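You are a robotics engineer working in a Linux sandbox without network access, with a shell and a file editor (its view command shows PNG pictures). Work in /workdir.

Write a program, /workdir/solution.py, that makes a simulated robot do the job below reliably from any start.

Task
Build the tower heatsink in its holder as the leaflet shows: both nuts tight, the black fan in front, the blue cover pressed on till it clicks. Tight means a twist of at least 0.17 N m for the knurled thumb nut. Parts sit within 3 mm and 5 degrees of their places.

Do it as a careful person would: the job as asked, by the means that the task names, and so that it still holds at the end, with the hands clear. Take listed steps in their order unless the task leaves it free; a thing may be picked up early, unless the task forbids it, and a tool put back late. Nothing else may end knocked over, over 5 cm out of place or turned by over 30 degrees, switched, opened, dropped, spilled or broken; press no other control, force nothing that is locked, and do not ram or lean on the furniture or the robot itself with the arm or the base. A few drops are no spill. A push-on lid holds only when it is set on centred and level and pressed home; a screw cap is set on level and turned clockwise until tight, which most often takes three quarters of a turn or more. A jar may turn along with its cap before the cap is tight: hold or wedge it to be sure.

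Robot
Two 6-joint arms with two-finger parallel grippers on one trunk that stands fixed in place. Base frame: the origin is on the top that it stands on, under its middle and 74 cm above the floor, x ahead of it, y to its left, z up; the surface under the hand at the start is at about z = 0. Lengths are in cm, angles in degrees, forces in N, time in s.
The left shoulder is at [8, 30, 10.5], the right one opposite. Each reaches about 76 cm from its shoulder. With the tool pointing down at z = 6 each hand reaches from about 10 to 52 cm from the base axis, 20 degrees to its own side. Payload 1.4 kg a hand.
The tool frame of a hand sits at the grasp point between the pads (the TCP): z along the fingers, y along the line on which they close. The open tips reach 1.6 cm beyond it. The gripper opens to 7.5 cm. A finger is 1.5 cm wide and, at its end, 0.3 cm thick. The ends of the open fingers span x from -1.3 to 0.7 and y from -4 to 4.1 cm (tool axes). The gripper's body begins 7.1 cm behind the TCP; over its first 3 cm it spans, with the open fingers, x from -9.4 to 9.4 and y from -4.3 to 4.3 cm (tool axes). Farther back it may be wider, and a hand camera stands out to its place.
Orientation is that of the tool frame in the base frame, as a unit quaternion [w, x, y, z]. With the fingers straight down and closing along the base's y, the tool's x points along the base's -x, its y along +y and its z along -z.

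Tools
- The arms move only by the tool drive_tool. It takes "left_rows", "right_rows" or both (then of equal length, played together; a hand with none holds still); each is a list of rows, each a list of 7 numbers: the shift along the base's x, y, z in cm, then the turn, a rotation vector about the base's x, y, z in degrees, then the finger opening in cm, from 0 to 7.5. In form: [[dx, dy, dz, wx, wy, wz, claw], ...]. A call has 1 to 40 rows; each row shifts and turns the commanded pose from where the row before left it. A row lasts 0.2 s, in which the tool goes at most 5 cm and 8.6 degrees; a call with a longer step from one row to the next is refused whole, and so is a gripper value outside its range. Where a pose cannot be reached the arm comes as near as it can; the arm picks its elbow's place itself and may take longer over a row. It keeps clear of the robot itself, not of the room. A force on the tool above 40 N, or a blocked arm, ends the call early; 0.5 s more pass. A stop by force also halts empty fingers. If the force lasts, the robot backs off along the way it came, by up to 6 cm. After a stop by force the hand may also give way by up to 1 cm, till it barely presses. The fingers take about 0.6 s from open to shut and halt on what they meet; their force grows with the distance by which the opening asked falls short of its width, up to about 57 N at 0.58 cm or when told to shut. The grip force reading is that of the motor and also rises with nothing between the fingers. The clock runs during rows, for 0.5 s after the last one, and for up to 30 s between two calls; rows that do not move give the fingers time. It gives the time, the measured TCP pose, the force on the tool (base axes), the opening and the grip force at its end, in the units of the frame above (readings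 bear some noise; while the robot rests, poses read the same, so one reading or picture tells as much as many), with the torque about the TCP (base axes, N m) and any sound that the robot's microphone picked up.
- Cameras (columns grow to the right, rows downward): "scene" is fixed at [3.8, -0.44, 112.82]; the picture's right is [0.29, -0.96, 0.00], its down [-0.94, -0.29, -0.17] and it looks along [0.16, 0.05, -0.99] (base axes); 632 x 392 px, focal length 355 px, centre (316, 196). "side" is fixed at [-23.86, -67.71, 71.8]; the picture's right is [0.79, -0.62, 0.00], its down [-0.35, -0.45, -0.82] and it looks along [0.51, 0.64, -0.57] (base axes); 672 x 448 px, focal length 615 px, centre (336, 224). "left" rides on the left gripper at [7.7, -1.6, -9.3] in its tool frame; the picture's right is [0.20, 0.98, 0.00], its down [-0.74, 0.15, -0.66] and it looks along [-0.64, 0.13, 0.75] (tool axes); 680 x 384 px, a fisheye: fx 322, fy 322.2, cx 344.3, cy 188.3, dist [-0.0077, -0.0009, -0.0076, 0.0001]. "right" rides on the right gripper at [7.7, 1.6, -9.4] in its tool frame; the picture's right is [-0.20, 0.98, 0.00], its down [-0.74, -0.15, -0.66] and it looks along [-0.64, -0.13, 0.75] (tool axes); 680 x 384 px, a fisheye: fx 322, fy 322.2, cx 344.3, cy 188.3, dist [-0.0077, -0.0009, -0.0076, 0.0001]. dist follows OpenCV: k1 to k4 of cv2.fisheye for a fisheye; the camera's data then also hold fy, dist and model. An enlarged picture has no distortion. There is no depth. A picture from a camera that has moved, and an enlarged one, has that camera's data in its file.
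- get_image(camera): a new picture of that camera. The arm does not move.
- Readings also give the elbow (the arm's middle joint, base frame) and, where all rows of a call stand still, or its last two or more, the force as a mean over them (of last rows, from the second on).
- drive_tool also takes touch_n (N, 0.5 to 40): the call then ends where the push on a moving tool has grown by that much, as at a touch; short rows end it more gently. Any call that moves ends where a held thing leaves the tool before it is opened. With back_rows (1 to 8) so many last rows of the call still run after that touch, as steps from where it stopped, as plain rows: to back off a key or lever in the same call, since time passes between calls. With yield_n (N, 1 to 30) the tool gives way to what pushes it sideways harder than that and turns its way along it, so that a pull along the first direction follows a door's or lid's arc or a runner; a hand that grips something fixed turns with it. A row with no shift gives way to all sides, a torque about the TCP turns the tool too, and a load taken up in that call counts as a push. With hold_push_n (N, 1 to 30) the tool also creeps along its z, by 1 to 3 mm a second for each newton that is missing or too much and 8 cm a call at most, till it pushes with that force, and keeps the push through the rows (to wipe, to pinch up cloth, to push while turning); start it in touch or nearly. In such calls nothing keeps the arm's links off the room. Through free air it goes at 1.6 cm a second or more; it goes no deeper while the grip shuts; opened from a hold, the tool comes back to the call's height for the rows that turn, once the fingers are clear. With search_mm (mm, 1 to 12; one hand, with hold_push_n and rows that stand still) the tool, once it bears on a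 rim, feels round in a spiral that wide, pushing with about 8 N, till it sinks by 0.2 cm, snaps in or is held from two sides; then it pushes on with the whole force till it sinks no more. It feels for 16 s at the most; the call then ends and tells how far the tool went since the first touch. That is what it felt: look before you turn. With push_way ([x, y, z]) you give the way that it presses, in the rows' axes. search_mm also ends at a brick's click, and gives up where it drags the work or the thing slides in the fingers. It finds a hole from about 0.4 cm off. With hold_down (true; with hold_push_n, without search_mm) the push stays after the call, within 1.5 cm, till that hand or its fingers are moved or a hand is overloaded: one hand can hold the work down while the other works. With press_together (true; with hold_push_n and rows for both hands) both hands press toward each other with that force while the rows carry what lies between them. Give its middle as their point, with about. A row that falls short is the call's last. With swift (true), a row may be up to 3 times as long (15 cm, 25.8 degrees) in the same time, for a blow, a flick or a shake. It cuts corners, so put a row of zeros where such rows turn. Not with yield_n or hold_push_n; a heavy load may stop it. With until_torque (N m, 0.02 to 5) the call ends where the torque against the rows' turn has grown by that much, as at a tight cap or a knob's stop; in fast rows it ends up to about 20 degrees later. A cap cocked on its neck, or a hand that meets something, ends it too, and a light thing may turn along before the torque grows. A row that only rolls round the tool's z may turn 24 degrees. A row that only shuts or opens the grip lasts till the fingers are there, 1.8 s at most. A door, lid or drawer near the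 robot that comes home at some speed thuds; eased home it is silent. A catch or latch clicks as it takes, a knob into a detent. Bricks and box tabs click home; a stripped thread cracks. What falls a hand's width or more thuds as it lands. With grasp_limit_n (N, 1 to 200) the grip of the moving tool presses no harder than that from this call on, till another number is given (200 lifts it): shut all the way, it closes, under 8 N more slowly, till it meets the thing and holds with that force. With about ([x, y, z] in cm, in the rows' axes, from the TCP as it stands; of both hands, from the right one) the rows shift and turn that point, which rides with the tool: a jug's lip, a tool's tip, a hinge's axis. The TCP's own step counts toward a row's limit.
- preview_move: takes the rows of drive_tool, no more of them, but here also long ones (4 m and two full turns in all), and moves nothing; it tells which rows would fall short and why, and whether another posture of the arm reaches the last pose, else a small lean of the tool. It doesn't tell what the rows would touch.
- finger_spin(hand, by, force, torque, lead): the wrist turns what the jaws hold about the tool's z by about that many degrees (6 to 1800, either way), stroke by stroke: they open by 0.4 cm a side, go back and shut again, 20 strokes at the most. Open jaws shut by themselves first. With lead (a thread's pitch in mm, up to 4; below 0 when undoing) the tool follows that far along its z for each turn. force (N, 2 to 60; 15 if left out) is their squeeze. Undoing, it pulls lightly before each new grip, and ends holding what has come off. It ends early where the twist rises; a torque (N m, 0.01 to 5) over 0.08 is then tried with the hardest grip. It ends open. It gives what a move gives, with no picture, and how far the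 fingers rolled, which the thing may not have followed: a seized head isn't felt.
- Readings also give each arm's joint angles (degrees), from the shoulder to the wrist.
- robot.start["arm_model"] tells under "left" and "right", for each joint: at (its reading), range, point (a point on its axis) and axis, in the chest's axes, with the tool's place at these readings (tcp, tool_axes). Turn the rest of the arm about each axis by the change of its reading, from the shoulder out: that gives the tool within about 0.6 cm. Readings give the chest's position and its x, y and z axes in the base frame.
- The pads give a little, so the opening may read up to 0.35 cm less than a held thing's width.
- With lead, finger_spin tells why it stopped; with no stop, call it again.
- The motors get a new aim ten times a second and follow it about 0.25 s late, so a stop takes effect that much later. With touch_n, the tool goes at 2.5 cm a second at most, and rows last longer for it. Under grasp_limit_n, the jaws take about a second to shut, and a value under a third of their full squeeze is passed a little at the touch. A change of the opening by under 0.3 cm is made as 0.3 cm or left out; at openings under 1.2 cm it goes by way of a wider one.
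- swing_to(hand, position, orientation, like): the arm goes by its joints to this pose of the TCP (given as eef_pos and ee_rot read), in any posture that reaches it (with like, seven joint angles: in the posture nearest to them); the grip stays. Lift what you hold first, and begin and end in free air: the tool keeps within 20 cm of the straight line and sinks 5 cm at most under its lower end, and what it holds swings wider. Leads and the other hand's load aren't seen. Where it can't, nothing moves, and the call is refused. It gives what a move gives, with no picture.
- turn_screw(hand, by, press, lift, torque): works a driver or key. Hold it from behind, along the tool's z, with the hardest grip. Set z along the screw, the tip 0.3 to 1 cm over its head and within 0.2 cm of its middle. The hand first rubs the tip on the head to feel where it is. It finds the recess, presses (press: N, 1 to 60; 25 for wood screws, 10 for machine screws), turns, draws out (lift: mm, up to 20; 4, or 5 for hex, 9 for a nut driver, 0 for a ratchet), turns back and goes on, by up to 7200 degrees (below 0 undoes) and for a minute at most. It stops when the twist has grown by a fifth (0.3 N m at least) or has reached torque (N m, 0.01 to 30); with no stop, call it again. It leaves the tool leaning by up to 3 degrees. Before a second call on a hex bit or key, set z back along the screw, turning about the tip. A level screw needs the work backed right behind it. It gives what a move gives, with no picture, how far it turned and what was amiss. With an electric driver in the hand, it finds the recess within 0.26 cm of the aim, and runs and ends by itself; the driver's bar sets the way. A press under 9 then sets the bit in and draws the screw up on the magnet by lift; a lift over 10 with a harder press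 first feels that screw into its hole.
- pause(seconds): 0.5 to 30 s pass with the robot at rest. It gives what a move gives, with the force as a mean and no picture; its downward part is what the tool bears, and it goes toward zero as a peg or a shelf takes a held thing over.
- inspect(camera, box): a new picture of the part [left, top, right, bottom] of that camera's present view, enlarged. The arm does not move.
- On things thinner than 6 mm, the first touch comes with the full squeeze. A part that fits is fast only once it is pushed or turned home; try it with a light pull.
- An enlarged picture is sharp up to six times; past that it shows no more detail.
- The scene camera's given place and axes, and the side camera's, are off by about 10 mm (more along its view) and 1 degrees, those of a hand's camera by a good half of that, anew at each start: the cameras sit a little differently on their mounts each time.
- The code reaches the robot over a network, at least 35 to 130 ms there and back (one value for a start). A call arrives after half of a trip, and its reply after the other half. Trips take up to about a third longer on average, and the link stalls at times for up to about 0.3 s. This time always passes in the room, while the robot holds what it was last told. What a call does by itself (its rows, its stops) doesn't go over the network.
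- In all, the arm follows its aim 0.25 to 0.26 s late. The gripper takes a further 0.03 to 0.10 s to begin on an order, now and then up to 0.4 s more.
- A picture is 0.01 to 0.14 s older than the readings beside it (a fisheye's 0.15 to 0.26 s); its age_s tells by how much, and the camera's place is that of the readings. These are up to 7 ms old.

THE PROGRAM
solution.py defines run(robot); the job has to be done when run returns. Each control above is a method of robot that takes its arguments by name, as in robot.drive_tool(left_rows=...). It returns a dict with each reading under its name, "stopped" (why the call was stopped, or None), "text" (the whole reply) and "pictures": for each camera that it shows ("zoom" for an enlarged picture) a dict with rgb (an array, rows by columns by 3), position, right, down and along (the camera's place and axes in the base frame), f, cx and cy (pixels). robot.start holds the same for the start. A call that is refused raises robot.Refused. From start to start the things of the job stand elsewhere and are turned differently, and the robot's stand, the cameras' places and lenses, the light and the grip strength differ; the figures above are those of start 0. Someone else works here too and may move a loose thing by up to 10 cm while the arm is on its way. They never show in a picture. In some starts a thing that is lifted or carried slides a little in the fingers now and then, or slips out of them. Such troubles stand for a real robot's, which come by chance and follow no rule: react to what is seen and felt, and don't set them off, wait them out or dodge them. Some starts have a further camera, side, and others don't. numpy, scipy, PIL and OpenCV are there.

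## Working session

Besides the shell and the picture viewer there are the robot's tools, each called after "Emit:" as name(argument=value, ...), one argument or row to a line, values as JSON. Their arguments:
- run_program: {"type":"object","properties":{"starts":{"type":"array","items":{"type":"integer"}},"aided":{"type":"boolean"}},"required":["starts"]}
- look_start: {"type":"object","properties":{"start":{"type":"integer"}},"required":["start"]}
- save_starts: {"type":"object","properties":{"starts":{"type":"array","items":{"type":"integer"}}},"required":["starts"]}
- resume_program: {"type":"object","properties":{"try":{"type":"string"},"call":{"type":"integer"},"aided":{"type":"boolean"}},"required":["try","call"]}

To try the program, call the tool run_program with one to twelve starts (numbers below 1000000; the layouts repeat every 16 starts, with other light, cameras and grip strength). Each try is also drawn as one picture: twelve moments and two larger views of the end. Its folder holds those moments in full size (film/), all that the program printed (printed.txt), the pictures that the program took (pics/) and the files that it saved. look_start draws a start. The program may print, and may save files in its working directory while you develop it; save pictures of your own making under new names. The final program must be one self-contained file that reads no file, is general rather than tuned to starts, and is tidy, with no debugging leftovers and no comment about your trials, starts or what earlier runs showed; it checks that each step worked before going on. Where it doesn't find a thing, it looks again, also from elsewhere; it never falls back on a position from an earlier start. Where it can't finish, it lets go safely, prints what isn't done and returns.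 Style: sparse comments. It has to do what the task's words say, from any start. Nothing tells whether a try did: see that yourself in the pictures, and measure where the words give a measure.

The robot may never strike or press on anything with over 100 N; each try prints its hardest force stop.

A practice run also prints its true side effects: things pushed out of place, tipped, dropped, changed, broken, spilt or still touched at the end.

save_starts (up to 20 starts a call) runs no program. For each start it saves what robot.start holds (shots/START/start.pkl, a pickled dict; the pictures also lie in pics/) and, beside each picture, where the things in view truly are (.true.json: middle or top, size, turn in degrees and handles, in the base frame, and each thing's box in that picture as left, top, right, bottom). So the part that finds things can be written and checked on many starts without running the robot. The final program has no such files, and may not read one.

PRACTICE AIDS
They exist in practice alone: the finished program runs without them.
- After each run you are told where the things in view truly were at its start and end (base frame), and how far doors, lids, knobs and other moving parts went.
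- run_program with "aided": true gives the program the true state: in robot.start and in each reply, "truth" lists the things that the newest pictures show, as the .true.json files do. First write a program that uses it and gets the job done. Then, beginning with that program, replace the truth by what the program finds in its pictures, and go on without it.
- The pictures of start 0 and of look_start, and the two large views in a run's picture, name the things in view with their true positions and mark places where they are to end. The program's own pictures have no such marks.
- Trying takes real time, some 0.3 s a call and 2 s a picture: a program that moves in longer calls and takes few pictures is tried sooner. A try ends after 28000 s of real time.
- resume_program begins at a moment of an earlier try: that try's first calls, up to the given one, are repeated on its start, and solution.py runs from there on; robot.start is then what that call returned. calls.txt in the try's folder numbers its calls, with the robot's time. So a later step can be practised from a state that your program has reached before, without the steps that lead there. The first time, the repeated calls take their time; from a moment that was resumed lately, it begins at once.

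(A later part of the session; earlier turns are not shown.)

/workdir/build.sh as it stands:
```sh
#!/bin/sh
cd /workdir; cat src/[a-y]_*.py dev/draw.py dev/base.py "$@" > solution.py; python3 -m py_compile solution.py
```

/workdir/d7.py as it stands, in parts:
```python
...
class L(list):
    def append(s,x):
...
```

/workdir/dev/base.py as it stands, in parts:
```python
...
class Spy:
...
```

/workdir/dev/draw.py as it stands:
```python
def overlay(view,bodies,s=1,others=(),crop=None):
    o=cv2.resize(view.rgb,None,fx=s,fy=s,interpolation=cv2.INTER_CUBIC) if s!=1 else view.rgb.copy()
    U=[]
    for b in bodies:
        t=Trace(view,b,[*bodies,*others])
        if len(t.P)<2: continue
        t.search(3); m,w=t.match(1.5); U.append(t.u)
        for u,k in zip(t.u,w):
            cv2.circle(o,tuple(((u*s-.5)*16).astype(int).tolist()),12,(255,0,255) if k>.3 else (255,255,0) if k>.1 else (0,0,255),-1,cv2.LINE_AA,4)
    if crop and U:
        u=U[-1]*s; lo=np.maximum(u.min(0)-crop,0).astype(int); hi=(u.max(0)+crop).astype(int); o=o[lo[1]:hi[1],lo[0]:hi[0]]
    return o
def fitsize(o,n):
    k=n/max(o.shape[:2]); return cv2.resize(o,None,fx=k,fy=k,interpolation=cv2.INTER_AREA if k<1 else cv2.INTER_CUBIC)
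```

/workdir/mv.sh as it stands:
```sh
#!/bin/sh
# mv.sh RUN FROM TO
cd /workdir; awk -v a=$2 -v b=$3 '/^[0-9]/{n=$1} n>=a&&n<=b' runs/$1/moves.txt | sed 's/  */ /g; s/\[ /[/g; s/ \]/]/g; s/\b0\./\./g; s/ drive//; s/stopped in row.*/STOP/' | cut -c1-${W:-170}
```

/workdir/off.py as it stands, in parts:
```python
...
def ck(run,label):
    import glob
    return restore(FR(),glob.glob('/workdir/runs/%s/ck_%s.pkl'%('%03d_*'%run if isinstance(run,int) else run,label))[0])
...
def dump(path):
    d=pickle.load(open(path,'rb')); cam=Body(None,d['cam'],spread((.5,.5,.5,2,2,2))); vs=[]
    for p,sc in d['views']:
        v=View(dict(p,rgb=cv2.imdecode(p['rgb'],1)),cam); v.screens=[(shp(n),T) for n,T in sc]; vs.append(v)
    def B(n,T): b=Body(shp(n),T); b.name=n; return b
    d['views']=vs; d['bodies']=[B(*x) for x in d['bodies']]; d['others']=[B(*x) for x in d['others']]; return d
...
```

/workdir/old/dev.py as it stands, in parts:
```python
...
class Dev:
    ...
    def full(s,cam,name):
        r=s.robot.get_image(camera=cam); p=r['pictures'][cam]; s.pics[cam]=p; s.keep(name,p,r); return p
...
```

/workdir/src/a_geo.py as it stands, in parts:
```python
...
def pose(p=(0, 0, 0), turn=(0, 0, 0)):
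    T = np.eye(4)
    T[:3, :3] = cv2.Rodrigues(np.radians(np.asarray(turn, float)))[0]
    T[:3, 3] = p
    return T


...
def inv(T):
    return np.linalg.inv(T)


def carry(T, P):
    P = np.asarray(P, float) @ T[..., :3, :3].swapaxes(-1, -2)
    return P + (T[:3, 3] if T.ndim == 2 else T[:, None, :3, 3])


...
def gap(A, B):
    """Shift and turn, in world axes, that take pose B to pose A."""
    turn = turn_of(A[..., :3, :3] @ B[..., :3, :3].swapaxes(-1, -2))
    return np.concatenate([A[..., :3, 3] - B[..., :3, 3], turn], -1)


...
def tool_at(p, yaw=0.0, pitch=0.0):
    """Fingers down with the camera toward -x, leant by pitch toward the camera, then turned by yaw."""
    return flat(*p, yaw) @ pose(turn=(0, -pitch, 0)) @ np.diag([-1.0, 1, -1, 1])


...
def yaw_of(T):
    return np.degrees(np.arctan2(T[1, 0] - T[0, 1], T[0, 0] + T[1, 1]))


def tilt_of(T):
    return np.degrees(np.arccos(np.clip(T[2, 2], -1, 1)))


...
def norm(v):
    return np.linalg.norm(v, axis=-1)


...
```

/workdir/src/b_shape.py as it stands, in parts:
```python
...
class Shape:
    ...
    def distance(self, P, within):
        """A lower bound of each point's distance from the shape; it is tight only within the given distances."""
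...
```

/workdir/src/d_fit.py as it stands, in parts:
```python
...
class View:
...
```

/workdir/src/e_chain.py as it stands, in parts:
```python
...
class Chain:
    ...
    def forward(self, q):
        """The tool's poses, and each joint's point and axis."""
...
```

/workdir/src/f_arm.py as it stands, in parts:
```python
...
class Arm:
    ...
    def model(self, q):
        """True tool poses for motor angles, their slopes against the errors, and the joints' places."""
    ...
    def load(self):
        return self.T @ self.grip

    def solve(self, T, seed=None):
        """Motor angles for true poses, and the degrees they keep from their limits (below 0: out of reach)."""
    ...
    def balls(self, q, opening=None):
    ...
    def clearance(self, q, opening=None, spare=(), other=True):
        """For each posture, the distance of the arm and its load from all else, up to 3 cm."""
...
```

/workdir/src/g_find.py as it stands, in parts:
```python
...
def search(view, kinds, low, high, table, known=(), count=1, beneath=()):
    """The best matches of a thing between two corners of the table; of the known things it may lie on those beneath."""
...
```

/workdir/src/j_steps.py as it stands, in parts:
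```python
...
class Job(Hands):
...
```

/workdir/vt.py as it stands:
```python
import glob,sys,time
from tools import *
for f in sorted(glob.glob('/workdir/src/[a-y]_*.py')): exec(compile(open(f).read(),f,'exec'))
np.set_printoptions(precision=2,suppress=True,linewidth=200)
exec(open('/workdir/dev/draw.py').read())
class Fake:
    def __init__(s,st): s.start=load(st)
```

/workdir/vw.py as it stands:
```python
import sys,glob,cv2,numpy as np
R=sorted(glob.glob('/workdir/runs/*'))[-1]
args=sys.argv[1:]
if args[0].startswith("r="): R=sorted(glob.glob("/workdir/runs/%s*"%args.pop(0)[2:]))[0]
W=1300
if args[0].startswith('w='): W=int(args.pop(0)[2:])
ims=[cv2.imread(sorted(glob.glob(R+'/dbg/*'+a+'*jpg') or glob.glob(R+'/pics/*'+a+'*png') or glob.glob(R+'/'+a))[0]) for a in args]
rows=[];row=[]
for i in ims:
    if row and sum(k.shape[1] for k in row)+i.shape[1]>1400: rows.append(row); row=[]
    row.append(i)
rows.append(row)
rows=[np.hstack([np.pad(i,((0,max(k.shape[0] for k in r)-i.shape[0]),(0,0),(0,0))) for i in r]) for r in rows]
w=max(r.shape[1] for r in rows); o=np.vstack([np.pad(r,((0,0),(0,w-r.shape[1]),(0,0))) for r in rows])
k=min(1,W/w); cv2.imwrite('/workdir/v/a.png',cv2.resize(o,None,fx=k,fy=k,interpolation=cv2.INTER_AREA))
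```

```bash
cd /workdir; W=200 ./mv.sh 044_start22 476 484;  W=200 ./mv.sh 044_start22 513 528; W=200 ./mv.sh 044_start22 584 593
```

```text
478 t1045 r n19 d[-29.08 -9.4 4. 1.35 -27.96 42.8] c3.40 -> p[11.76 -20.25 11.09] F[-.25 .11 .7] M[-.01 .04 .] o3.43 g0 
479 t1047 r n2 d[. . . . . .] c7.00 -> p[11.77 -20.25 11.08] F[-.31 -.4 -.26] M[. . .03] o7.03 g0 
# study pack .83 .83 [-.19 -.07 -. -. . .24]
# relay pack left 1.02 0 [20.82 -2.73 .] [. . 120.] True 90 25
481 t1053 r n20 d[-6.08 -33.5 6.99 .12 3.95 -125.73] c7.00 -> p[5.79 -53.35 18.04] F[-.61 .51 -1.05] M[.04 -.02 -.01] o7.03 g0 
482 t1061 l n35 d[17.42 -64.58 -7.13 -12.76 -7.34 -231.47] c7.50 -> p[23.43 -11.07 11.36] F[-1.45 2.51 -1.4] M[.01 -.03 .03] o7.49 g0 
483 t1062 l n2 d[. . . . . .] c7.00 -> p[23.33 -11.18 11.42] F[-1.54 2.29 -.83] M[.02 -.05 .01] o7.01 g0 
# study pack .89 .89 [.18 .06 . -. . .01]
513 t1142 l n32 d[-9.49 61.23 2.71 1.09 10.92 163.23] c7.00 -> p[6.17 53.57 17.73] F[-.17 .45 -.37] M[.01 -.01 -.01] o6.98 g0 
514 t1146 r n20 d[6.39 33.63 -7. -.32 -3.75 126.25] c7.00 -> p[12.05 -19.82 11.04] F[-.04 .14 .64] M[-.01 -.02 .01] o7.03 g0 
515 t1148 r n2 d[. . . . . .] c7.00 -> p[12.05 -19.82 11.04] F[.14 .21 .57] M[-.03 .03 .03] o7.03 g0 
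# study pack .85 .85 [-.02 -.05 . -. -. .03]
517 t1150 r n7 d[5.61 4.87 -4.16 .08 -.02 .01] c7.00 -> p[17.9 -15.06 6.72] F[-.02 .64 .25] M[-.03 -.01 .05] o7.03 g0 
518 t1151 r n3 d[.05 .05 .12 .22 -.03 .03] c7.00 -> p[17.95 -15.02 6.87] F[.25 .45 .07] M[-.02 -.02 -.02] o7.03 g0 
519 t1153 r n7 d[-.28 -2.02 -2.24 .08 -.09 .01] c7.00 -> p[17.57 -16.85 4.8] F[.51 .59 .16] M[-.02 . -.02] o7.03 g0 
520 t1155 r n3 d[.07 -.06 -.04 .04 .16 .12] c7.00 -> p[17.53 -16.94 4.71] F[.26 1. .93] M[-.01 .01 .01] o7.03 g0 
# study pack .87 .87 [.06 -. . -. -. -.14]
522 t1156 r n3 d[.02 -.02 .04 -.01 .02 -.13] c7.00 -> p[17.54 -16.95 4.71] F[-.25 .4 .] M[.01 .02 .01] o7.03 g0 
523 t1157 r n3 d[.1 -.02 .03 -.05 .08 -.02] c7.00 -> p[17.65 -16.92 4.8] F[-.97 -.52 -.76] M[.01 -.01 -.02] o7.03 g0 
524 t1158 r n7 d[-.02 .02 -2.2 -. . -.] c7.00 {'touch_n': 12} -> p[17.63 -16.95 4.72] F[-1.1 .7 -.4] M[. . -.02] o7.03 g0 ["right hand out of reach, approached as far as the arm can: row 1 (row 1: the
525 t1159 r n4 d[.08 -.03 -1.94 -.01 .18 .08] c7.00 -> p[17.62 -16.95 4.72] F[-.3 .3 -.2] M[-.02 .01 .03] o7.03 g0 ["right hand out of reach, approached as far as the arm can: row 1 (row 1: the arm wo
# grasp miss [.12 -.04 -2.16 -.02 .2 .09]
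526 t1160 r n2 d[. . . . . .] c0.00 -> p[17.62 -16.94 4.73] F[-.21 -.09 -.13] M[-.01 . .] o0.00 g39 
# width .00 5.20
527 t1162 r n2 d[. . . . . .] c7.00 -> p[17.6 -16.93 4.73] F[-.15 -.03 -.01] M[-.01 . .] o6.98 g0 
528 t1163 r n5 d[.02 -.02 2.2 . -. .] c7.00 -> p[17.69 -16.74 7.] F[-.03 -.85 -.93] M[.01 -.02 .] o6.98 g0 
585 t1325 l n32 d[-9.52 61.25 2.7 1.13 10.81 163.21] c7.00 -> p[6.21 53.62 18.07] F[-.12 .98 .14] M[.02 -.02 .02] o7.01 g0 
586 t1326 r n40 d[6.39 33.66 -6.92 48.76 25.97 128.05] c7.00 -> p[2.9 -48.31 16.82] F[1. -.1 1.3] M[.02 . .01] o7.03 g0 ['right hand out of reach, approached as far as the arm can: row 1 (row 1: joint
# TROUBLE the right arm can't reach its goal
587 t1328 r n23 d[5.87 28.1 -5.09 41.36 -25.5 -1.15] c7.00 -> p[2.83 -48.29 16.8] F[-.4 .3 .8] M[-.02 -.01 .02] o7.03 g0 ['right hand out of reach, approached as far as the arm can: row 1 (row 1: join
# TROUBLE the right arm can't reach its goal
588 t1328 r n23 d[5.94 28.1 -5.07 41.23 -25.86 -1.22] c7.00 -> p[2.74 -48.31 16.8] F[-.8 .7 -1.1] M[.04 -.02 .] o7.03 g0 ['right hand out of reach, approached as far as the arm can: row 1 (row 1: join
# TROUBLE the right arm can't reach its goal
589 t1330 r n23 d[6.02 28.12 -5.07 41.06 -26.72 -.87] c7.00 -> p[2.48 -48.23 16.85] F[. 1. -.5] M[-.01 -.05 -.02] o7.03 g0 ['right hand out of reach, approached as far as the arm can: row 1 (row 1: jo
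# TROUBLE the right arm can't reach its goal
590 t1331 r n23 d[6.26 28.11 -5.13 41.01 -27. -.69] c7.00 -> p[2.36 -48.21 16.89] F[-1. -.1 -1.] M[.02 -.01 .] o7.03 g0 ['right hand out of reach, approached as far as the arm can: row 1 (row 1: joint
# TROUBLE the right arm can't reach its goal
# rrt 0 2.20
591 t1332 r n26 d[6.38 28.11 -5.16 41.05 -27.81 -1.27] c7.00 -> p[2.28 -48.19 16.91] F[-.6 -.9 -1.6] M[. . .03] o7.03 g0 ['right hand out of reach, approached as far as the arm can: row 1 (row 1: join
# TROUBLE the right arm can't reach its goal
# GAVE UP the right arm can't reach its goal
592 t1333 r n23 d[.07 -5.56 1.74 -11.03 -52.93 -128.99] c7.00 -> p[2.1 -48.22 17.02] F[-.2 .2 -1.2] M[-.05 -.01 .01] o7.03 g0 ['right hand out of reach, approached as far as the arm can: row 1 (row 1:
```

```bash
cd /workdir; python3 vw.py r=044_start22 0521_study 0489 2>/dev/null || python3 vw.py r=044_start22 0521_study 0516_study
```

```text
(no output)
```

View /workdir/v/a.png

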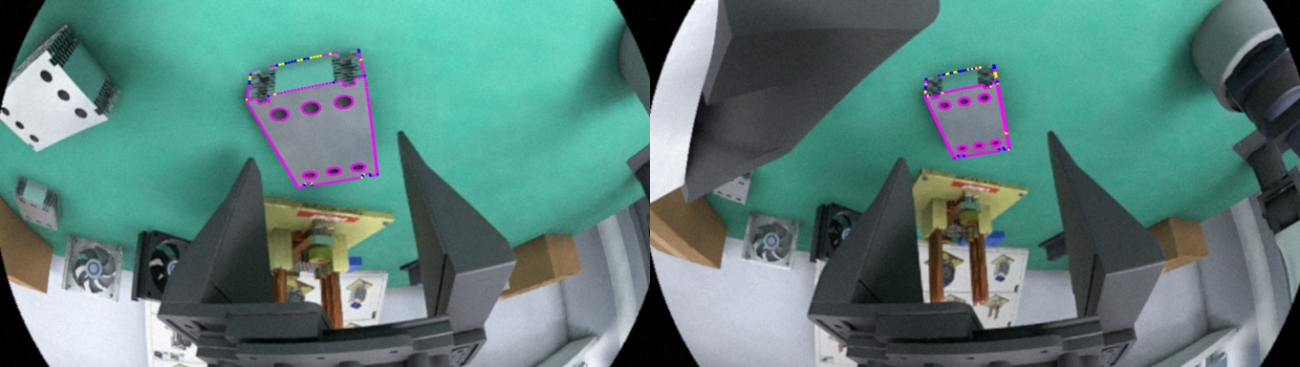

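```bash
cd /workdir; grep -E "^(524|525|586|587) " runs/044_start22/moves.txt | sed 's/.*g0 *//' | cut -c1-420; echo; grep -E "^(52[89]|53[0-9]|54[0-5]) " runs/044_start22/moves.txt | sed 's/  */ /g; s/F\[.*g[0-9]* //' | cut -c1-200; echo; grep -c "out of reach" runs/04[0-4]*/moves.txt | grep -v ":0"; grep -h -o "(row [0-9]*: [a-z][^;)]*" runs/04[0-4]*/moves.txt | sed 's/row [0-9]*: //; s/[0-9.-]\+/N/g' | sort | uniq -c | sort -rn | head
```

```text
["right hand out of reach, approached as far as the arm can: row 1 (row 1: the arm would meet the robot's body; short by 0.3 cm and 0.0 degrees)"]
["right hand out of reach, approached as far as the arm can: row 1 (row 1: the arm would meet the robot's body; short by 1.0 cm and 0.0 degrees)"]
['right hand out of reach, approached as far as the arm can: row 1 (row 1: joint 6 at its end (1 is at the shoulder); short by 0.7 cm and 7.0 degrees)']
['right hand out of reach, approached as far as the arm can: row 1 (row 1: joint 6 at its end (1 is at the shoulder); short by 2.6 cm and 5.0 degrees)']

528 drive t1163 r n5 d[ 0.02 -0.02 2.2 0. -0. 0. ] c7.00 -> p[ 17.69 -16.74 7. ] 
529 drive t1167 r n11 d[-5.4 -2.91 6.44 -0.2 0.11 -0.01] c7.00 -> p[ 12.31 -19.39 13.42] 
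530 drive t1168 r n5 d[ 0.02 -0.46 -2. -0.36 0.14 -0.5 ] c7.00 -> p[ 12.3 -20.15 11.4 ] 
531 drive t1169 r n2 d[0. 0. 0. 0. 0. 0.] c7.00 -> p[ 12.3 -20.15 11.4 ] 
533 drive t1172 r n7 d[ 5.64 4.97 -4.19 0.13 -0.05 0.2 ] c7.00 -> p[ 18.08 -15.27 6.98] 
534 drive t1173 r n3 d[-0.09 0.3 0.03 0.44 -0.18 0.62] c7.00 -> p[ 17.92 -14.99 6.99] 
535 drive t1175 r n7 d[-0.28 -2.02 -2.24 0.08 -0.09 0.01] c7.00 -> p[ 17.64 -16.97 4.95] 
537 drive t1177 r n3 d[ 0.03 -0.02 0.01 -0. 0.02 -0.15] c7.00 -> p[ 17.64 -16.98 4.95] 
538 drive t1178 r n7 d[-0.02 0.02 -2.2 -0. 0. -0. ] c7.00 {'touch_n': 12} -> p[ 17.64 -16.98 4.94] ["right hand out of reach, approached as far as the arm can: row 1 (row 1: the arm would meet the rob
539 drive t1178 r n5 d[ 0.06 0.01 -2.12 0.12 -0. -0.18] c7.00 -> p[ 17.64 -16.98 4.94] ["right hand out of reach, approached as far as the arm can: row 1 (row 1: the arm would meet the robot's body; s
540 drive t1180 r n2 d[0. 0. 0. 0. 0. 0.] c0.00 -> p[ 17.61 -17.03 5. ] 
541 drive t1182 r n2 d[0. 0. 0. 0. 0. 0.] c7.00 -> p[ 17.63 -16.98 4.92] 
542 drive t1183 r n5 d[ 0.02 -0.02 2.2 0. -0. 0. ] c7.00 -> p[ 17.61 -16.96 7.21] 
543 drive t1190 r n24 d[ -11.74 -36.48 13.35 0.32 4.17 -126.18] c7.00 -> p[ 5.89 -53.56 20.61] 
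544 drive t1198 l n36 d[ 14.56 -67.62 -9.15 -10.28 -8.86 -231.43] c7.00 -> p[ 20.41 -14.19 9.17] 
545 drive t1199 l n2 d[0. 0. 0. 0. 0. 0.] c7.00 -> p[ 20.41 -14.2 9.17] 

runs/040_start4/moves.txt:1
runs/042_start14/moves.txt:8
runs/042_start15/moves.txt:1
runs/044_start22/moves.txt:14
     13 (the arm would meet the robot's body
     11 (joint N at its end (N is at the shoulder
```

```bash
cd /workdir; awk '/^[0-9]/{n=$1} n>=554&&n<=586' runs/044_start22/moves.txt | sed 's/  */ /g; s/F\[.*g[0-9]* //; s/ drive//' | cut -c1-230; grep -h "out of reach" runs/040_start4/moves.txt runs/042_start1[45]/moves.txt | sed 's/  */ /g; s/F\[.*g[0-9]* //; s/ drive//; s/hand out of reach, approached as far as the arm can//' | cut -c1-230; python3 - <<'E'
exec(open('/workdir/off.py').read())
j=ck('044_start22','step07'); print(j.right.chain.range.T, j.right.chain.at, j.right.chain.points, j.right.errors[:6])
E
```

```text
554 t1211 l n2 d[0. 0. 0. 0. 0. 0.] c7.00 -> p[ 19.43 -15.63 5.98] 
555 t1212 l n6 d[-0. 0.02 2.7 -0.1 -0.04 0.03] c7.00 -> p[ 19.5 -15.68 8.84] 
# slipped at [ 19.75 -16.11 3.55]
# find pack (np.float64(0.5794243186471585), array([ 7.2, -21.9]))
563 t1235 l n6 d[-9.94 2.79 6.98 4.92 -3.59 23.46] c7.00 -> p[ 9.69 -12.95 15.48] 
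565 t1237 l n7 d[-4.13 0.42 0.03 1.4 -0.44 29.87] c7.00 -> p[ 5.44 -12.2 15.5 ] 
# examine pack 2:0.36 2:0.36 2:0.33 2:0.32 0:0.29 0:0.27 0:0.27 0:0.27
# find pack (np.float64(0.566330315538747), array([ 6.72, -53.41]))
567 t1268 l n37 d[ 0.59 65.83 2.46 2.31 3.5 178.15] c7.00 -> p[ 5.75 53.41 18.1 ] 
568 t1271 r n16 d[-2.65 0.85 -3.22 28.45 29.03 88.65] c7.00 -> p[ 3.36 -52.86 17.49] 
570 t1272 r n27 d[ 6.58 -1.88 0.24 3.06 -26.6 -178.74] c7.00 -> p[ 3.32 -52.84 17.6 ] ['right hand out of reach, approached as far as the arm can: row 1 (row 1: joint 4 at its end (1 is at the shoulder); short by 2.5 cm and 2.0 de
# examine pack
# find pack (np.float64(0.5028575931866666), array([ 6.69, 35.36]))
572 t1296 r n39 d[ -3.93 1.04 2.97 -31.27 -2.25 89.94] c7.00 -> p[ 2.7 -48.51 16.87] ['right hand out of reach, approached as far as the arm can: row 7 (row 7: joint 6 at its end (1 is at the shoulder); short by 0.5 cm and 6.0 deg
# find pack (np.float64(0.8891843604167583), array([ 19.53, -16.04]))
580 t1303 r n40 d[-0. 0. -0. -0. -0. 0.] c7.00 -> p[ 2.75 -48.41 16.87] ['right hand out of reach, approached as far as the arm can: row 1 (row 1: joint 6 at its end (1 is at the shoulder); short by 0.8 cm and 7.0 degrees)']
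581 t1310 l n32 d[ 15.84 -61.7 -2.69 -7.35 -5.45 -207.71] c7.00 -> p[21.69 -7.89 15.49] 
583 t1312 l n9 d[-6.31 0.45 -0.01 -8.81 0.09 44.64] c7.00 -> p[15.42 -7.67 15.38] 
# examine pack 0:0.86 0:0.82 2:0.46 2:0.45 2:0.40 2:0.34 1:0.28 1:0.27
585 t1325 l n32 d[ -9.52 61.25 2.7 1.13 10.81 163.21] c7.00 -> p[ 6.21 53.62 18.07] 
586 t1326 r n40 d[ 6.39 33.66 -6.92 48.76 25.97 128.05] c7.00 -> p[ 2.9 -48.31 16.82] ['right hand out of reach, approached as far as the arm can: row 1 (row 1: joint 6 at its end (1 is at the shoulder); short by 0.7 cm and 7.0 de
# TROUBLE the right arm can't reach its goal
545 t1146 r n8 d[-0.01 0.01 -2.7 -0. 0. -0. ] c7.00 {'touch_n': 12} -> p[ 25.1 -24.86 2.75] ["right : row 5 (row 5: the arm would meet the robot's body; short by 0.5 cm and 0.0 degrees)"]
48 t104 l n4 d[-0.79 0.9 -1.7 0.03 -0.03 -0. ] c5.90 -> p[11.23 12.08 5.86] ["left : row 2 (row 2: the arm would meet the robot's body; short by 0.5 cm and 0.0 degrees)"]
49 t105 l n3 d[-0.08 0.16 -0.3 -0.19 -0.35 0.24] c5.90 -> p[11.15 12.14 5.86] ["left : row 1 (row 1: the arm would meet the robot's body; short by 0.3 cm and 0.0 degrees)"]
55 t112 l n9 d[-0.04 -0.03 -3.4 0.01 -0.01 -0. ] c5.90 {'touch_n': 12} -> p[11.27 12.05 5.55] ["left : row 1 (row 1: the arm would meet the robot's body; short by 0.5 cm and 0.0 degrees)"]
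56 t112 l n6 d[-0.11 0.05 -3.13 -0.07 -0.01 -0.06] c5.90 -> p[11.27 12.05 5.55] ["left : row 1 (row 1: the arm would meet the robot's body; short by 0.8 cm and 0.0 degrees)"]
66 t128 l n4 d[-0.79 0.9 -1.7 0.03 -0.03 -0. ] c5.90 -> p[11.34 12.17 5.91] ["left : row 2 (row 2: the arm would meet the robot's body; short by 0.4 cm and 0.0 degrees)"]
67 t129 l n3 d[-0.13 0.09 -0.35 -0.04 0.12 0.09] c5.90 -> p[11.34 12.17 5.91] ["left : row 1 (row 1: the arm would meet the robot's body; short by 0.3 cm and 0.0 degrees)"]
71 t133 l n9 d[-0.04 -0.03 -3.4 0.01 -0.01 -0. ] c5.90 {'touch_n': 12} -> p[11.22 11.98 5.77] ["left : row 1 (row 1: the arm would meet the robot's body; short by 0.4 cm and 0.0 degrees)"]
72 t134 l n6 d[-0.12 0.13 -3.29 -0.06 0.08 0.14] c5.90 -> p[11.21 11.99 5.77] ["left : row 1 (row 1: the arm would meet the robot's body; short by 0.8 cm and 0.0 degrees)"]
233 t394 r n15 d[ 0.62 0.22 -11.63 0.16 23.28 -0.57] c0.00 {'touch_n': 12} -> p[ 40.94 -11.42 13.5 ] ['right : row 8 (row 8: joint 4 at its end (1 is at the shoulder); short by 0.7 cm and 2.0 degrees)']
[[-148.  -88.    2.  -88.    2. -118.]
 [ 173.  118.  175.   88.  178.  118.]] [ 0.21 24.84 72.79 82.2  89.83  0.48] [[  5.99 -30.     6.42]
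 [  7.99 -29.99  10.51]
 [ 19.08 -29.95  34.47]
 [ 44.16 -29.86  37.16]
 [ 48.13 -29.84  29.77]
 [ 44.19 -29.85  26.23]] [ 0.82  0.18 -0.28 -0.26  0.88 -0.19]
```

```bash
cd /workdir; cat > d12.py <<'E'
exec(open('/workdir/off.py').read())
import json
def tool_from(run,side,n):
    j=ck(run,'step00'); a=j.left if side=='left' else j.right; st=SPY[0].start
    w,*v=st[side+'_ee_rot']; read=pose(st[side+'_eef_pos'],Rotation.from_quat([*v,w]).as_rotvec(degrees=True))
    f=[f for f in sorted(glob.glob('runs/%s/dbg/*_study.pkl'%run)) if int(os.path.basename(f)[:4])<=n][-1]
    d=dump(f); return j,a,d['views'][0].told@inv(inv(read)@View(st['pictures'][side]).told)
for run,side,n,p in (('044_start22','right',524,(17.63,-16.95,4.72)),('040_start4','right',545,(25.1,-24.86,2.75)),('042_start14','left',55,(11.27,12.05,5.55))):
    j,a,T=tool_from(run,side,n); T[:3,3]=p; a.errors[:]=0
    q,room=a.solve(T); print(run,q,room,'yaw',yaw_of(T@tool_at((0,0,0))),'tilt',180-tilt_of(T))
    P,r=a.balls(q,7.0); P=P[0]
    print('  joints',a.model(q)[2][0].round(1).tolist()); print('  camera',carry(T,a.mount[:3,3]), 'clear',a.clearance(q,7.0,j.things,False))
    for name,A,B in (('mast',(0,0,0),(0,0,8)),('mast2',(0,0,5),(-16,0,58)),('foot',(6,30*np.sign(p[1]),0),(6,30*np.sign(p[1]),10)),('upper',*a.model(q)[2][0][1:3]),('fore',*a.model(q)[2][0][2:4])):
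        C=np.linspace(A,B,20); d=norm(P[:-8,None]-C)-r[:-8,None]; i,k=np.unravel_index(d.argmin(),d.shape)
        print('  ',name,round(d.min(),1),carry(inv(T),P[i]),r[i],C[k])
E
python3 d12.py
```

```text
044_start22 [[ 47.66 -30.61 144.47  46.31  92.33  11.32]] [30.53] yaw 35.93816901938169 tilt 19.95526151277491
  joints [[6.0, -30.0, 6.4], [7.3, -28.5, 10.5], [-1.7, -38.5, 33.2], [15.0, -20.1, 28.8], [19.2, -15.5, 23.2], [17.6, -17.5, 18.5]]
  camera [  7.24 -22.42  11.8 ] clear [-0.1]
   mast 18.4 [ 0.7   6.17 -6.7 ] 0.0 [0. 0. 8.]
   mast2 19.0 [ 0.7   6.17 -6.7 ] 0.0 [-0.84  0.    7.79]
   foot 5.6 [  9.2    2.19 -11.1 ] 2.0 [  6. -30.  10.]
   upper 4.1 [  9.2    2.19 -11.1 ] 2.0 [  7.34 -28.52  10.51]
   fore 3.9 [ -4.4  -0.  -17. ] 3.1 [ 15.01 -20.11  28.81]
040_start4 [[ 13.79 -19.73 142.8   40.02  85.31 -12.24]] [32.2] yaw 26.731016137884257 tilt 17.534898829403545
  joints [[6.0, -30.0, 6.4], [7.9, -29.5, 10.5], [-0.7, -31.6, 35.4], [22.4, -26.0, 27.0], [28.2, -24.6, 21.1], [25.4, -24.9, 16.6]]
  camera [ 16.09 -27.92   8.96] clear [0.62]
   mast 28.7 [ 0.7   6.17 -6.7 ] 0.0 [0. 0. 8.]
   mast2 29.0 [ 0.7   6.17 -6.7 ] 0.0 [0. 0. 5.]
   foot 5.7 [  9.2    1.61 -11.1 ] 2.0 [  6. -30.  10.]
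   upper 3.7 [  9.2    1.61 -11.1 ] 2.0 [  7.94 -29.51  10.51]
   fore 3.9 [ -4.4   0.  -17. ] 3.1 [ 22.41 -25.96  27.02]
042_start14 [[ 67.14 -29.06 142.25  46.93  75.59 -28.14]] [32.75] yaw -97.80979271957546 tilt 24.381751523059194
  joints [[6.0, 30.0, 6.4], [6.8, 28.2, 10.5], [1.8, 40.0, 33.6], [11.5, 17.0, 29.5], [13.9, 11.3, 23.8], [12.1, 13.3, 19.3]]
  camera [11.47 23.15 11.74] clear [1.54]
   mast 11.3 [-7.2  -5.77 -5.1 ] 0.0 [0. 0. 8.]
   mast2 10.7 [-9.1  -6.17 -6.7 ] 0.0 [-2.53  0.   13.37]
   foot 5.6 [  9.2   -1.95 -11.1 ] 2.0 [ 6. 30. 10.]
   upper 3.8 [  9.2   -1.95 -11.1 ] 2.0 [ 6.79 28.16 10.51]
   fore 3.9 [ -4.4  -0.  -17. ] 3.1 [11.47 17.04 29.45]
```

```bash
cd /workdir; cat > dev/t5.py <<'E'
def run(robot):
    import re
    SPY[0]=Spy(robot); j=Job(robot); j.walls=[]; out=[]; rng=np.random.default_rng(1)
    for a in j.arms:
        sg=1 if a.side=='left' else -1; n=0
        while n<150:
            T=np.array([tool_at((rng.uniform(-2,30),sg*rng.uniform(-15,55),rng.uniform(1,25)),rng.uniform(-180,180),rng.uniform(-40,55)) for _ in range(200)])
            q,room=a.solve(T); c=a.clearance(q,other=False)
            for g in q[(room>5)&(c<0)][:10]:
                mid=np.r_[g[0],25,80,60,90,g[5]]
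                Q=np.linspace(mid,g,200); c=a.clearance(Q,other=False); k=max(np.argmax(c<2.99)-25,0)
                Q=np.vstack([a.q,np.linspace(a.q,mid,6)[1:],np.linspace(mid,Q[k],4)[1:],np.linspace(Q[k],g,33)[1:]])
                F=a.chain.forward(Q)[0]; rows=np.c_[gap(F[1:],F[:-1]),np.full(40,7.5)]
                try: t=robot.preview_move(**{a.side+'_rows':rows.tolist()})['text']
                except robot.Refused as e: t='refused '+str(e)
                out.append((a.side,Q,t)); n+=1
    pickle.dump((robot.start,out),open('self.pkl','wb'))
E
./build.sh dev/t5.py
```

```text
(no output)
```

Emit:
run_program(
  starts=[22],
)

```text
start 22: the program ran to its end; ended at 39 s after 302 calls; force stops 0; side effects: none; picture: runs/045_start22/film.png
truly, at the start (base frame, cm): copper base block middle [24.9, -4.5, 1.6], turned -156.0 degrees; looped heat pipe middle [40.6, 18.5, 7.0], turned -90.0 degrees; looped heat pipe middle [44.4, 18.5, 7.0], turned -90.0 degrees; looped heat pipe middle [48.4, 18.5, 7.0], turned -90.0 degrees; clamp bar middle [26.7, 15.5, 0.9], turned -97.0 degrees; fin pack middle [20.5, -32.8, 1.0], turned -55.0 degrees; fin pack middle [23.7, -46.7, 1.0], turned -26.0 degrees; fin pack middle [18.7, -16.4, 1.0], turned -144.0 degrees; fin pack middle [39.2, -41.4, 1.0], turned 161.0 degrees; slide-on fan middle [45.5, -24.5, 4.2], turned -117.0 degrees; slide-on fan middle [53.4, -37.2, 4.2], turned 88.0 degrees; knurled thumb nut middle [23.9, 4.3, 0.7], turned -84.0 degrees; knurled thumb nut middle [36.3, 7.2, 0.7], turned -71.0 degrees; top cover middle [47.9, -1.2, 0.7], turned -81.0 degrees; carton middle [48.0, 43.5, 4.5], turned 0.0 degrees; tower heatsink leaflet middle [63.0, -8.1, 13.3], turned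 -90.0 degrees
truly, at the end (base frame, cm): copper base block middle [24.9, -4.5, 1.6], turned -156.0 degrees; looped heat pipe middle [40.6, 18.5, 7.0], turned -90.0 degrees; looped heat pipe middle [44.4, 18.5, 7.0], turned -90.0 degrees; looped heat pipe middle [48.4, 18.5, 7.0], turned -90.0 degrees; clamp bar middle [26.7, 15.5, 0.9], turned -97.0 degrees; fin pack middle [20.5, -32.8, 1.0], turned -55.0 degrees; fin pack middle [23.7, -46.7, 1.0], turned -26.0 degrees; fin pack middle [18.7, -16.4, 1.0], turned -144.0 degrees; fin pack middle [39.2, -41.4, 1.0], turned 161.0 degrees; slide-on fan middle [45.5, -24.5, 4.2], turned -117.0 degrees; slide-on fan middle [53.4, -37.2, 4.2], turned 88.0 degrees; knurled thumb nut middle [23.9, 4.3, 0.7], turned -84.0 degrees; knurled thumb nut middle [36.3, 7.2, 0.7], turned -71.0 degrees; top cover middle [47.9, -1.2, 0.7], turned -81.0 degrees; carton middle [48.0, 43.5, 4.5], turned 0.0 degrees; tower heatsink leaflet middle [63.0, -8.1, 13.3], turned -90.0 degrees
```

```bash
cd /workdir; python3 - <<'E'
import pickle,glob,re,collections
st,out=pickle.load(open(sorted(glob.glob('runs/*/self.pkl'))[-1],'rb'))
for s,Q,t in out[:4]: print(t[:420]); print()
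print(collections.Counter(re.sub(r'[-\d.]+','N',(re.search(r'row \d+: ([^;]*)',t) or [0,'ok'])[1]) for s,Q,t in out))
E
```

```text
left hand would fall short: row 5, 6, 7, 8, 9, 10, 11, 12, 13, 14, 15, 16, 17, 18, 19, 20, 21, 22, 23, 24, 25, 26, 27, 28, 29, 30, 31, 32, 33, 34, 35, 36, 37, 38, 39, 40 (row 5: the arm would meet the robot's body; short by 17.9 cm and 35.0 degrees; no clear posture reaches the last pose from here)

left hand would fall short: row 5, 6, 7, 8, 9, 10, 11, 12, 13, 14, 15, 16, 17, 18, 19, 20, 21, 22, 23, 24, 25, 26, 27, 28, 29, 30, 31, 32, 33, 34, 35, 36, 37, 38, 39, 40 (row 5: the arm would meet the robot's body; short by 10.0 cm and 16.0 degrees; no clear posture reaches the last pose from here; it does with the tool turned by [20.0, 22.0, -4.0] degrees about the base axes)

left hand would fall short: row 4, 5, 6, 7, 8, 9, 10, 11, 12, 13, 14, 15, 16, 17, 18, 19, 20, 21, 22, 23, 24, 25, 26, 27, 28, 29, 30, 31, 32, 33, 34, 35, 36, 37, 38, 39, 40 (row 4: the arm would meet the robot's body; short by 19.6 cm and 29.0 degrees; no clear posture reaches the last pose from here; it does with the tool turned by [-4.0, -13.0, -6.0] degrees about the base axes)

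left hand would fall short: row 36, 37, 38, 39, 40 (row 36: the arm would meet the robot's body; short by 0.6 cm and 0.0 degrees; no clear posture reaches the last pose from here; it does with the tool turned by [14.0, 4.0, 5.0] degrees about the base axes)

Counter({"the arm would meet the robot's body": 284, 'ok': 18})
```

```bash
cd /workdir; cat > d12.py <<'E'
exec(open('/workdir/off.py').read())
import re,collections
st,out=pickle.load(open(sorted(glob.glob('runs/*/self.pkl'))[-1],'rb'))
class R: start=st
j=Job(R); j.walls=[]; rows=[]; ok=[]
for s,Q,t in out:
    a=j.left if s=='left' else j.right
    m=re.search(r'\(row (\d+):',t); k=int(m[1]) if m else 41
    c=a.clearance(Q[:k+1],other=True); ok.append(c[:k].min())
    if m and k>8:
        P,r=a.balls(Q[k]); P=P[0]; T=a.model(Q[k])[0][0]
        d=j.stand.shape.distance(P[:-2],r[:-2]+9)-r[:-2]; e=norm(P[:-8,None]-P[-3:])-r[:-8,None]-5
        i=d.argmin() if d.min()<e.min() else e.min(1).argmin()
        rows.append((c[k],c[k-1],'stand' if d.min()<e.min() else 'link%d'%e.min(0).argmin(),int(i-len(r)),carry(inv(T),P[i]).round(1),P[i].round(1)))
rows.sort(key=lambda r:-r[0])
for r in rows[:int(sys.argv[1])]: print('%.2f %.2f'%r[:2],*r[2:])
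print(len(rows),np.percentile([r[0] for r in rows],[5,25,50,75,95]), 'ok',np.percentile(ok,[5,25,50]))
E
python3 d12.py 45
```

```text
2.99 3.00 stand -120 [ 0.7  6.4 -6.7] [11.4 24.1 13.3]
2.66 2.97 stand -122 [-0.4  6.4 -6.7] [ 8.7 22.3 12.5]
2.35 2.50 stand -376 [-0.5 -4.   1.4] [  8.9 -18.9   3.5]
2.04 2.16 link2 -9 [  9.2   1.7 -11.1] [  4.  -39.   18.7]
1.92 2.03 stand -9 [  9.2   1.7 -11.1] [ -1.9 -31.6  17.9]
1.91 2.35 stand -126 [-2.6  6.4 -6.7] [  8.2 -23.   14. ]
1.84 2.02 link2 -9 [  9.2  -1.7 -11.1] [ 3.3 39.9 20.3]
1.69 1.86 stand -9 [  9.2  -1.7 -11.1] [ 7.5 38.7  6.4]
1.67 1.87 stand -374 [ 0.6 -4.   1.4] [ 3.  40.1  2.9]
1.62 1.81 stand -9 [  9.2  -1.7 -11.1] [ 7.  32.8 17.6]
1.53 1.90 stand -9 [  9.2  -1.7 -11.1] [ 5.4 32.8 17.5]
1.50 1.87 stand -286 [ 0.7 -6.4 -6.7] [ 8.9 36.4 11.6]
1.47 1.70 stand -292 [-2.6 -6.4 -6.7] [  8.9 -36.4  13.5]
1.41 1.63 stand -120 [ 0.7  6.4 -6.7] [  5.6 -36.5  13.8]
1.38 1.62 stand -120 [ 0.7  6.4 -6.7] [ 8.9 23.8 13.5]
1.38 1.68 stand -120 [ 0.7  6.4 -6.7] [  9.1 -24.   11.5]
1.34 1.58 stand -286 [ 0.7 -6.4 -6.7] [  8.9 -23.9  10.1]
1.32 1.59 stand -122 [-0.4  6.4 -6.7] [  3.5 -36.4  12.6]
1.31 1.62 stand -294 [-3.7 -6.4 -6.7] [ 3.1 36.1 12.9]
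1.30 1.45 stand -9 [  9.2  -1.7 -11.1] [10.1 32.2 17.3]
1.27 1.58 stand -9 [  9.2  -1.7 -11.1] [ 7.4 30.7 17.3]
1.23 1.68 stand -286 [ 0.7 -6.4 -6.7] [ 12.  -27.1  11. ]
1.21 1.38 stand -156 [-7.2  6.  -5.1] [ 5.8 35.5 15.2]
1.17 1.43 stand -294 [-3.7 -6.4 -6.7] [ 8.7 36.1 12.9]
1.15 1.40 stand -120 [ 0.7  6.4 -6.7] [  9.8 -35.   11.9]
1.13 1.58 stand -9 [  9.2   1.7 -11.1] [  8.6 -30.7  17.1]
1.12 1.31 stand -9 [  9.2  -1.7 -11.1] [ 4.7 26.  17.1]
1.07 1.30 stand -122 [-0.4  6.4 -6.7] [ 11.6 -33.1   9.8]
1.04 1.94 stand -302 [-8.  -6.4 -6.7] [ 3.7 23.9 12.4]
1.02 1.24 stand -362 [-0.1 -4.3  0.1] [10.4 19.1  2.2]
0.99 1.24 stand -9 [  9.2  -1.7 -11.1] [ 3.  34.8 17. ]
0.98 1.19 stand -306 [ 0.7 -6.  -5.1] [12.  31.1 11.3]
0.94 0.96 stand -139 [-9.1  4.1 -6.7] [ 0.2  2.1 13.4]
0.91 1.08 stand -286 [ 0.7 -6.4 -6.7] [  2.7 -35.1  10.7]
0.88 1.16 stand -306 [ 0.7 -6.  -5.1] [  0.1 -32.5  10.6]
0.87 1.15 stand -286 [ 0.7 -6.4 -6.7] [ 11.4 -27.   11. ]
0.83 1.12 stand -122 [-0.4  6.4 -6.7] [ 3.3 35.6 11.8]
0.81 1.18 stand -40 [-0.3  3.7 -8. ] [ 4.  37.  14.8]
0.80 0.81 stand -374 [ 0.6 -4.   1.4] [2.7 1.4 8.8]
0.77 1.13 stand -248 [ 0.7 -5.4 -3.6] [ 11.8 -27.6  11.7]
0.77 1.13 stand -136 [-8.   6.4 -6.7] [ 8.5 35.8 12.6]
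0.75 1.08 stand -120 [ 0.7  6.4 -6.7] [  7.  -35.8  14.1]
0.75 0.92 stand -9 [  9.2  -1.7 -11.1] [ 7.1 26.7 16.7]
0.70 0.96 stand -138 [-9.1  6.4 -6.7] [ 9.  24.9 12.5]
0.69 0.86 link2 -9 [  9.2  -1.7 -11.1] [ 8.7 27.1 18.5]
215 [-1.51 -0.75  0.01  0.54  1.51] ok [-1.26 -0.34  0.42]
```

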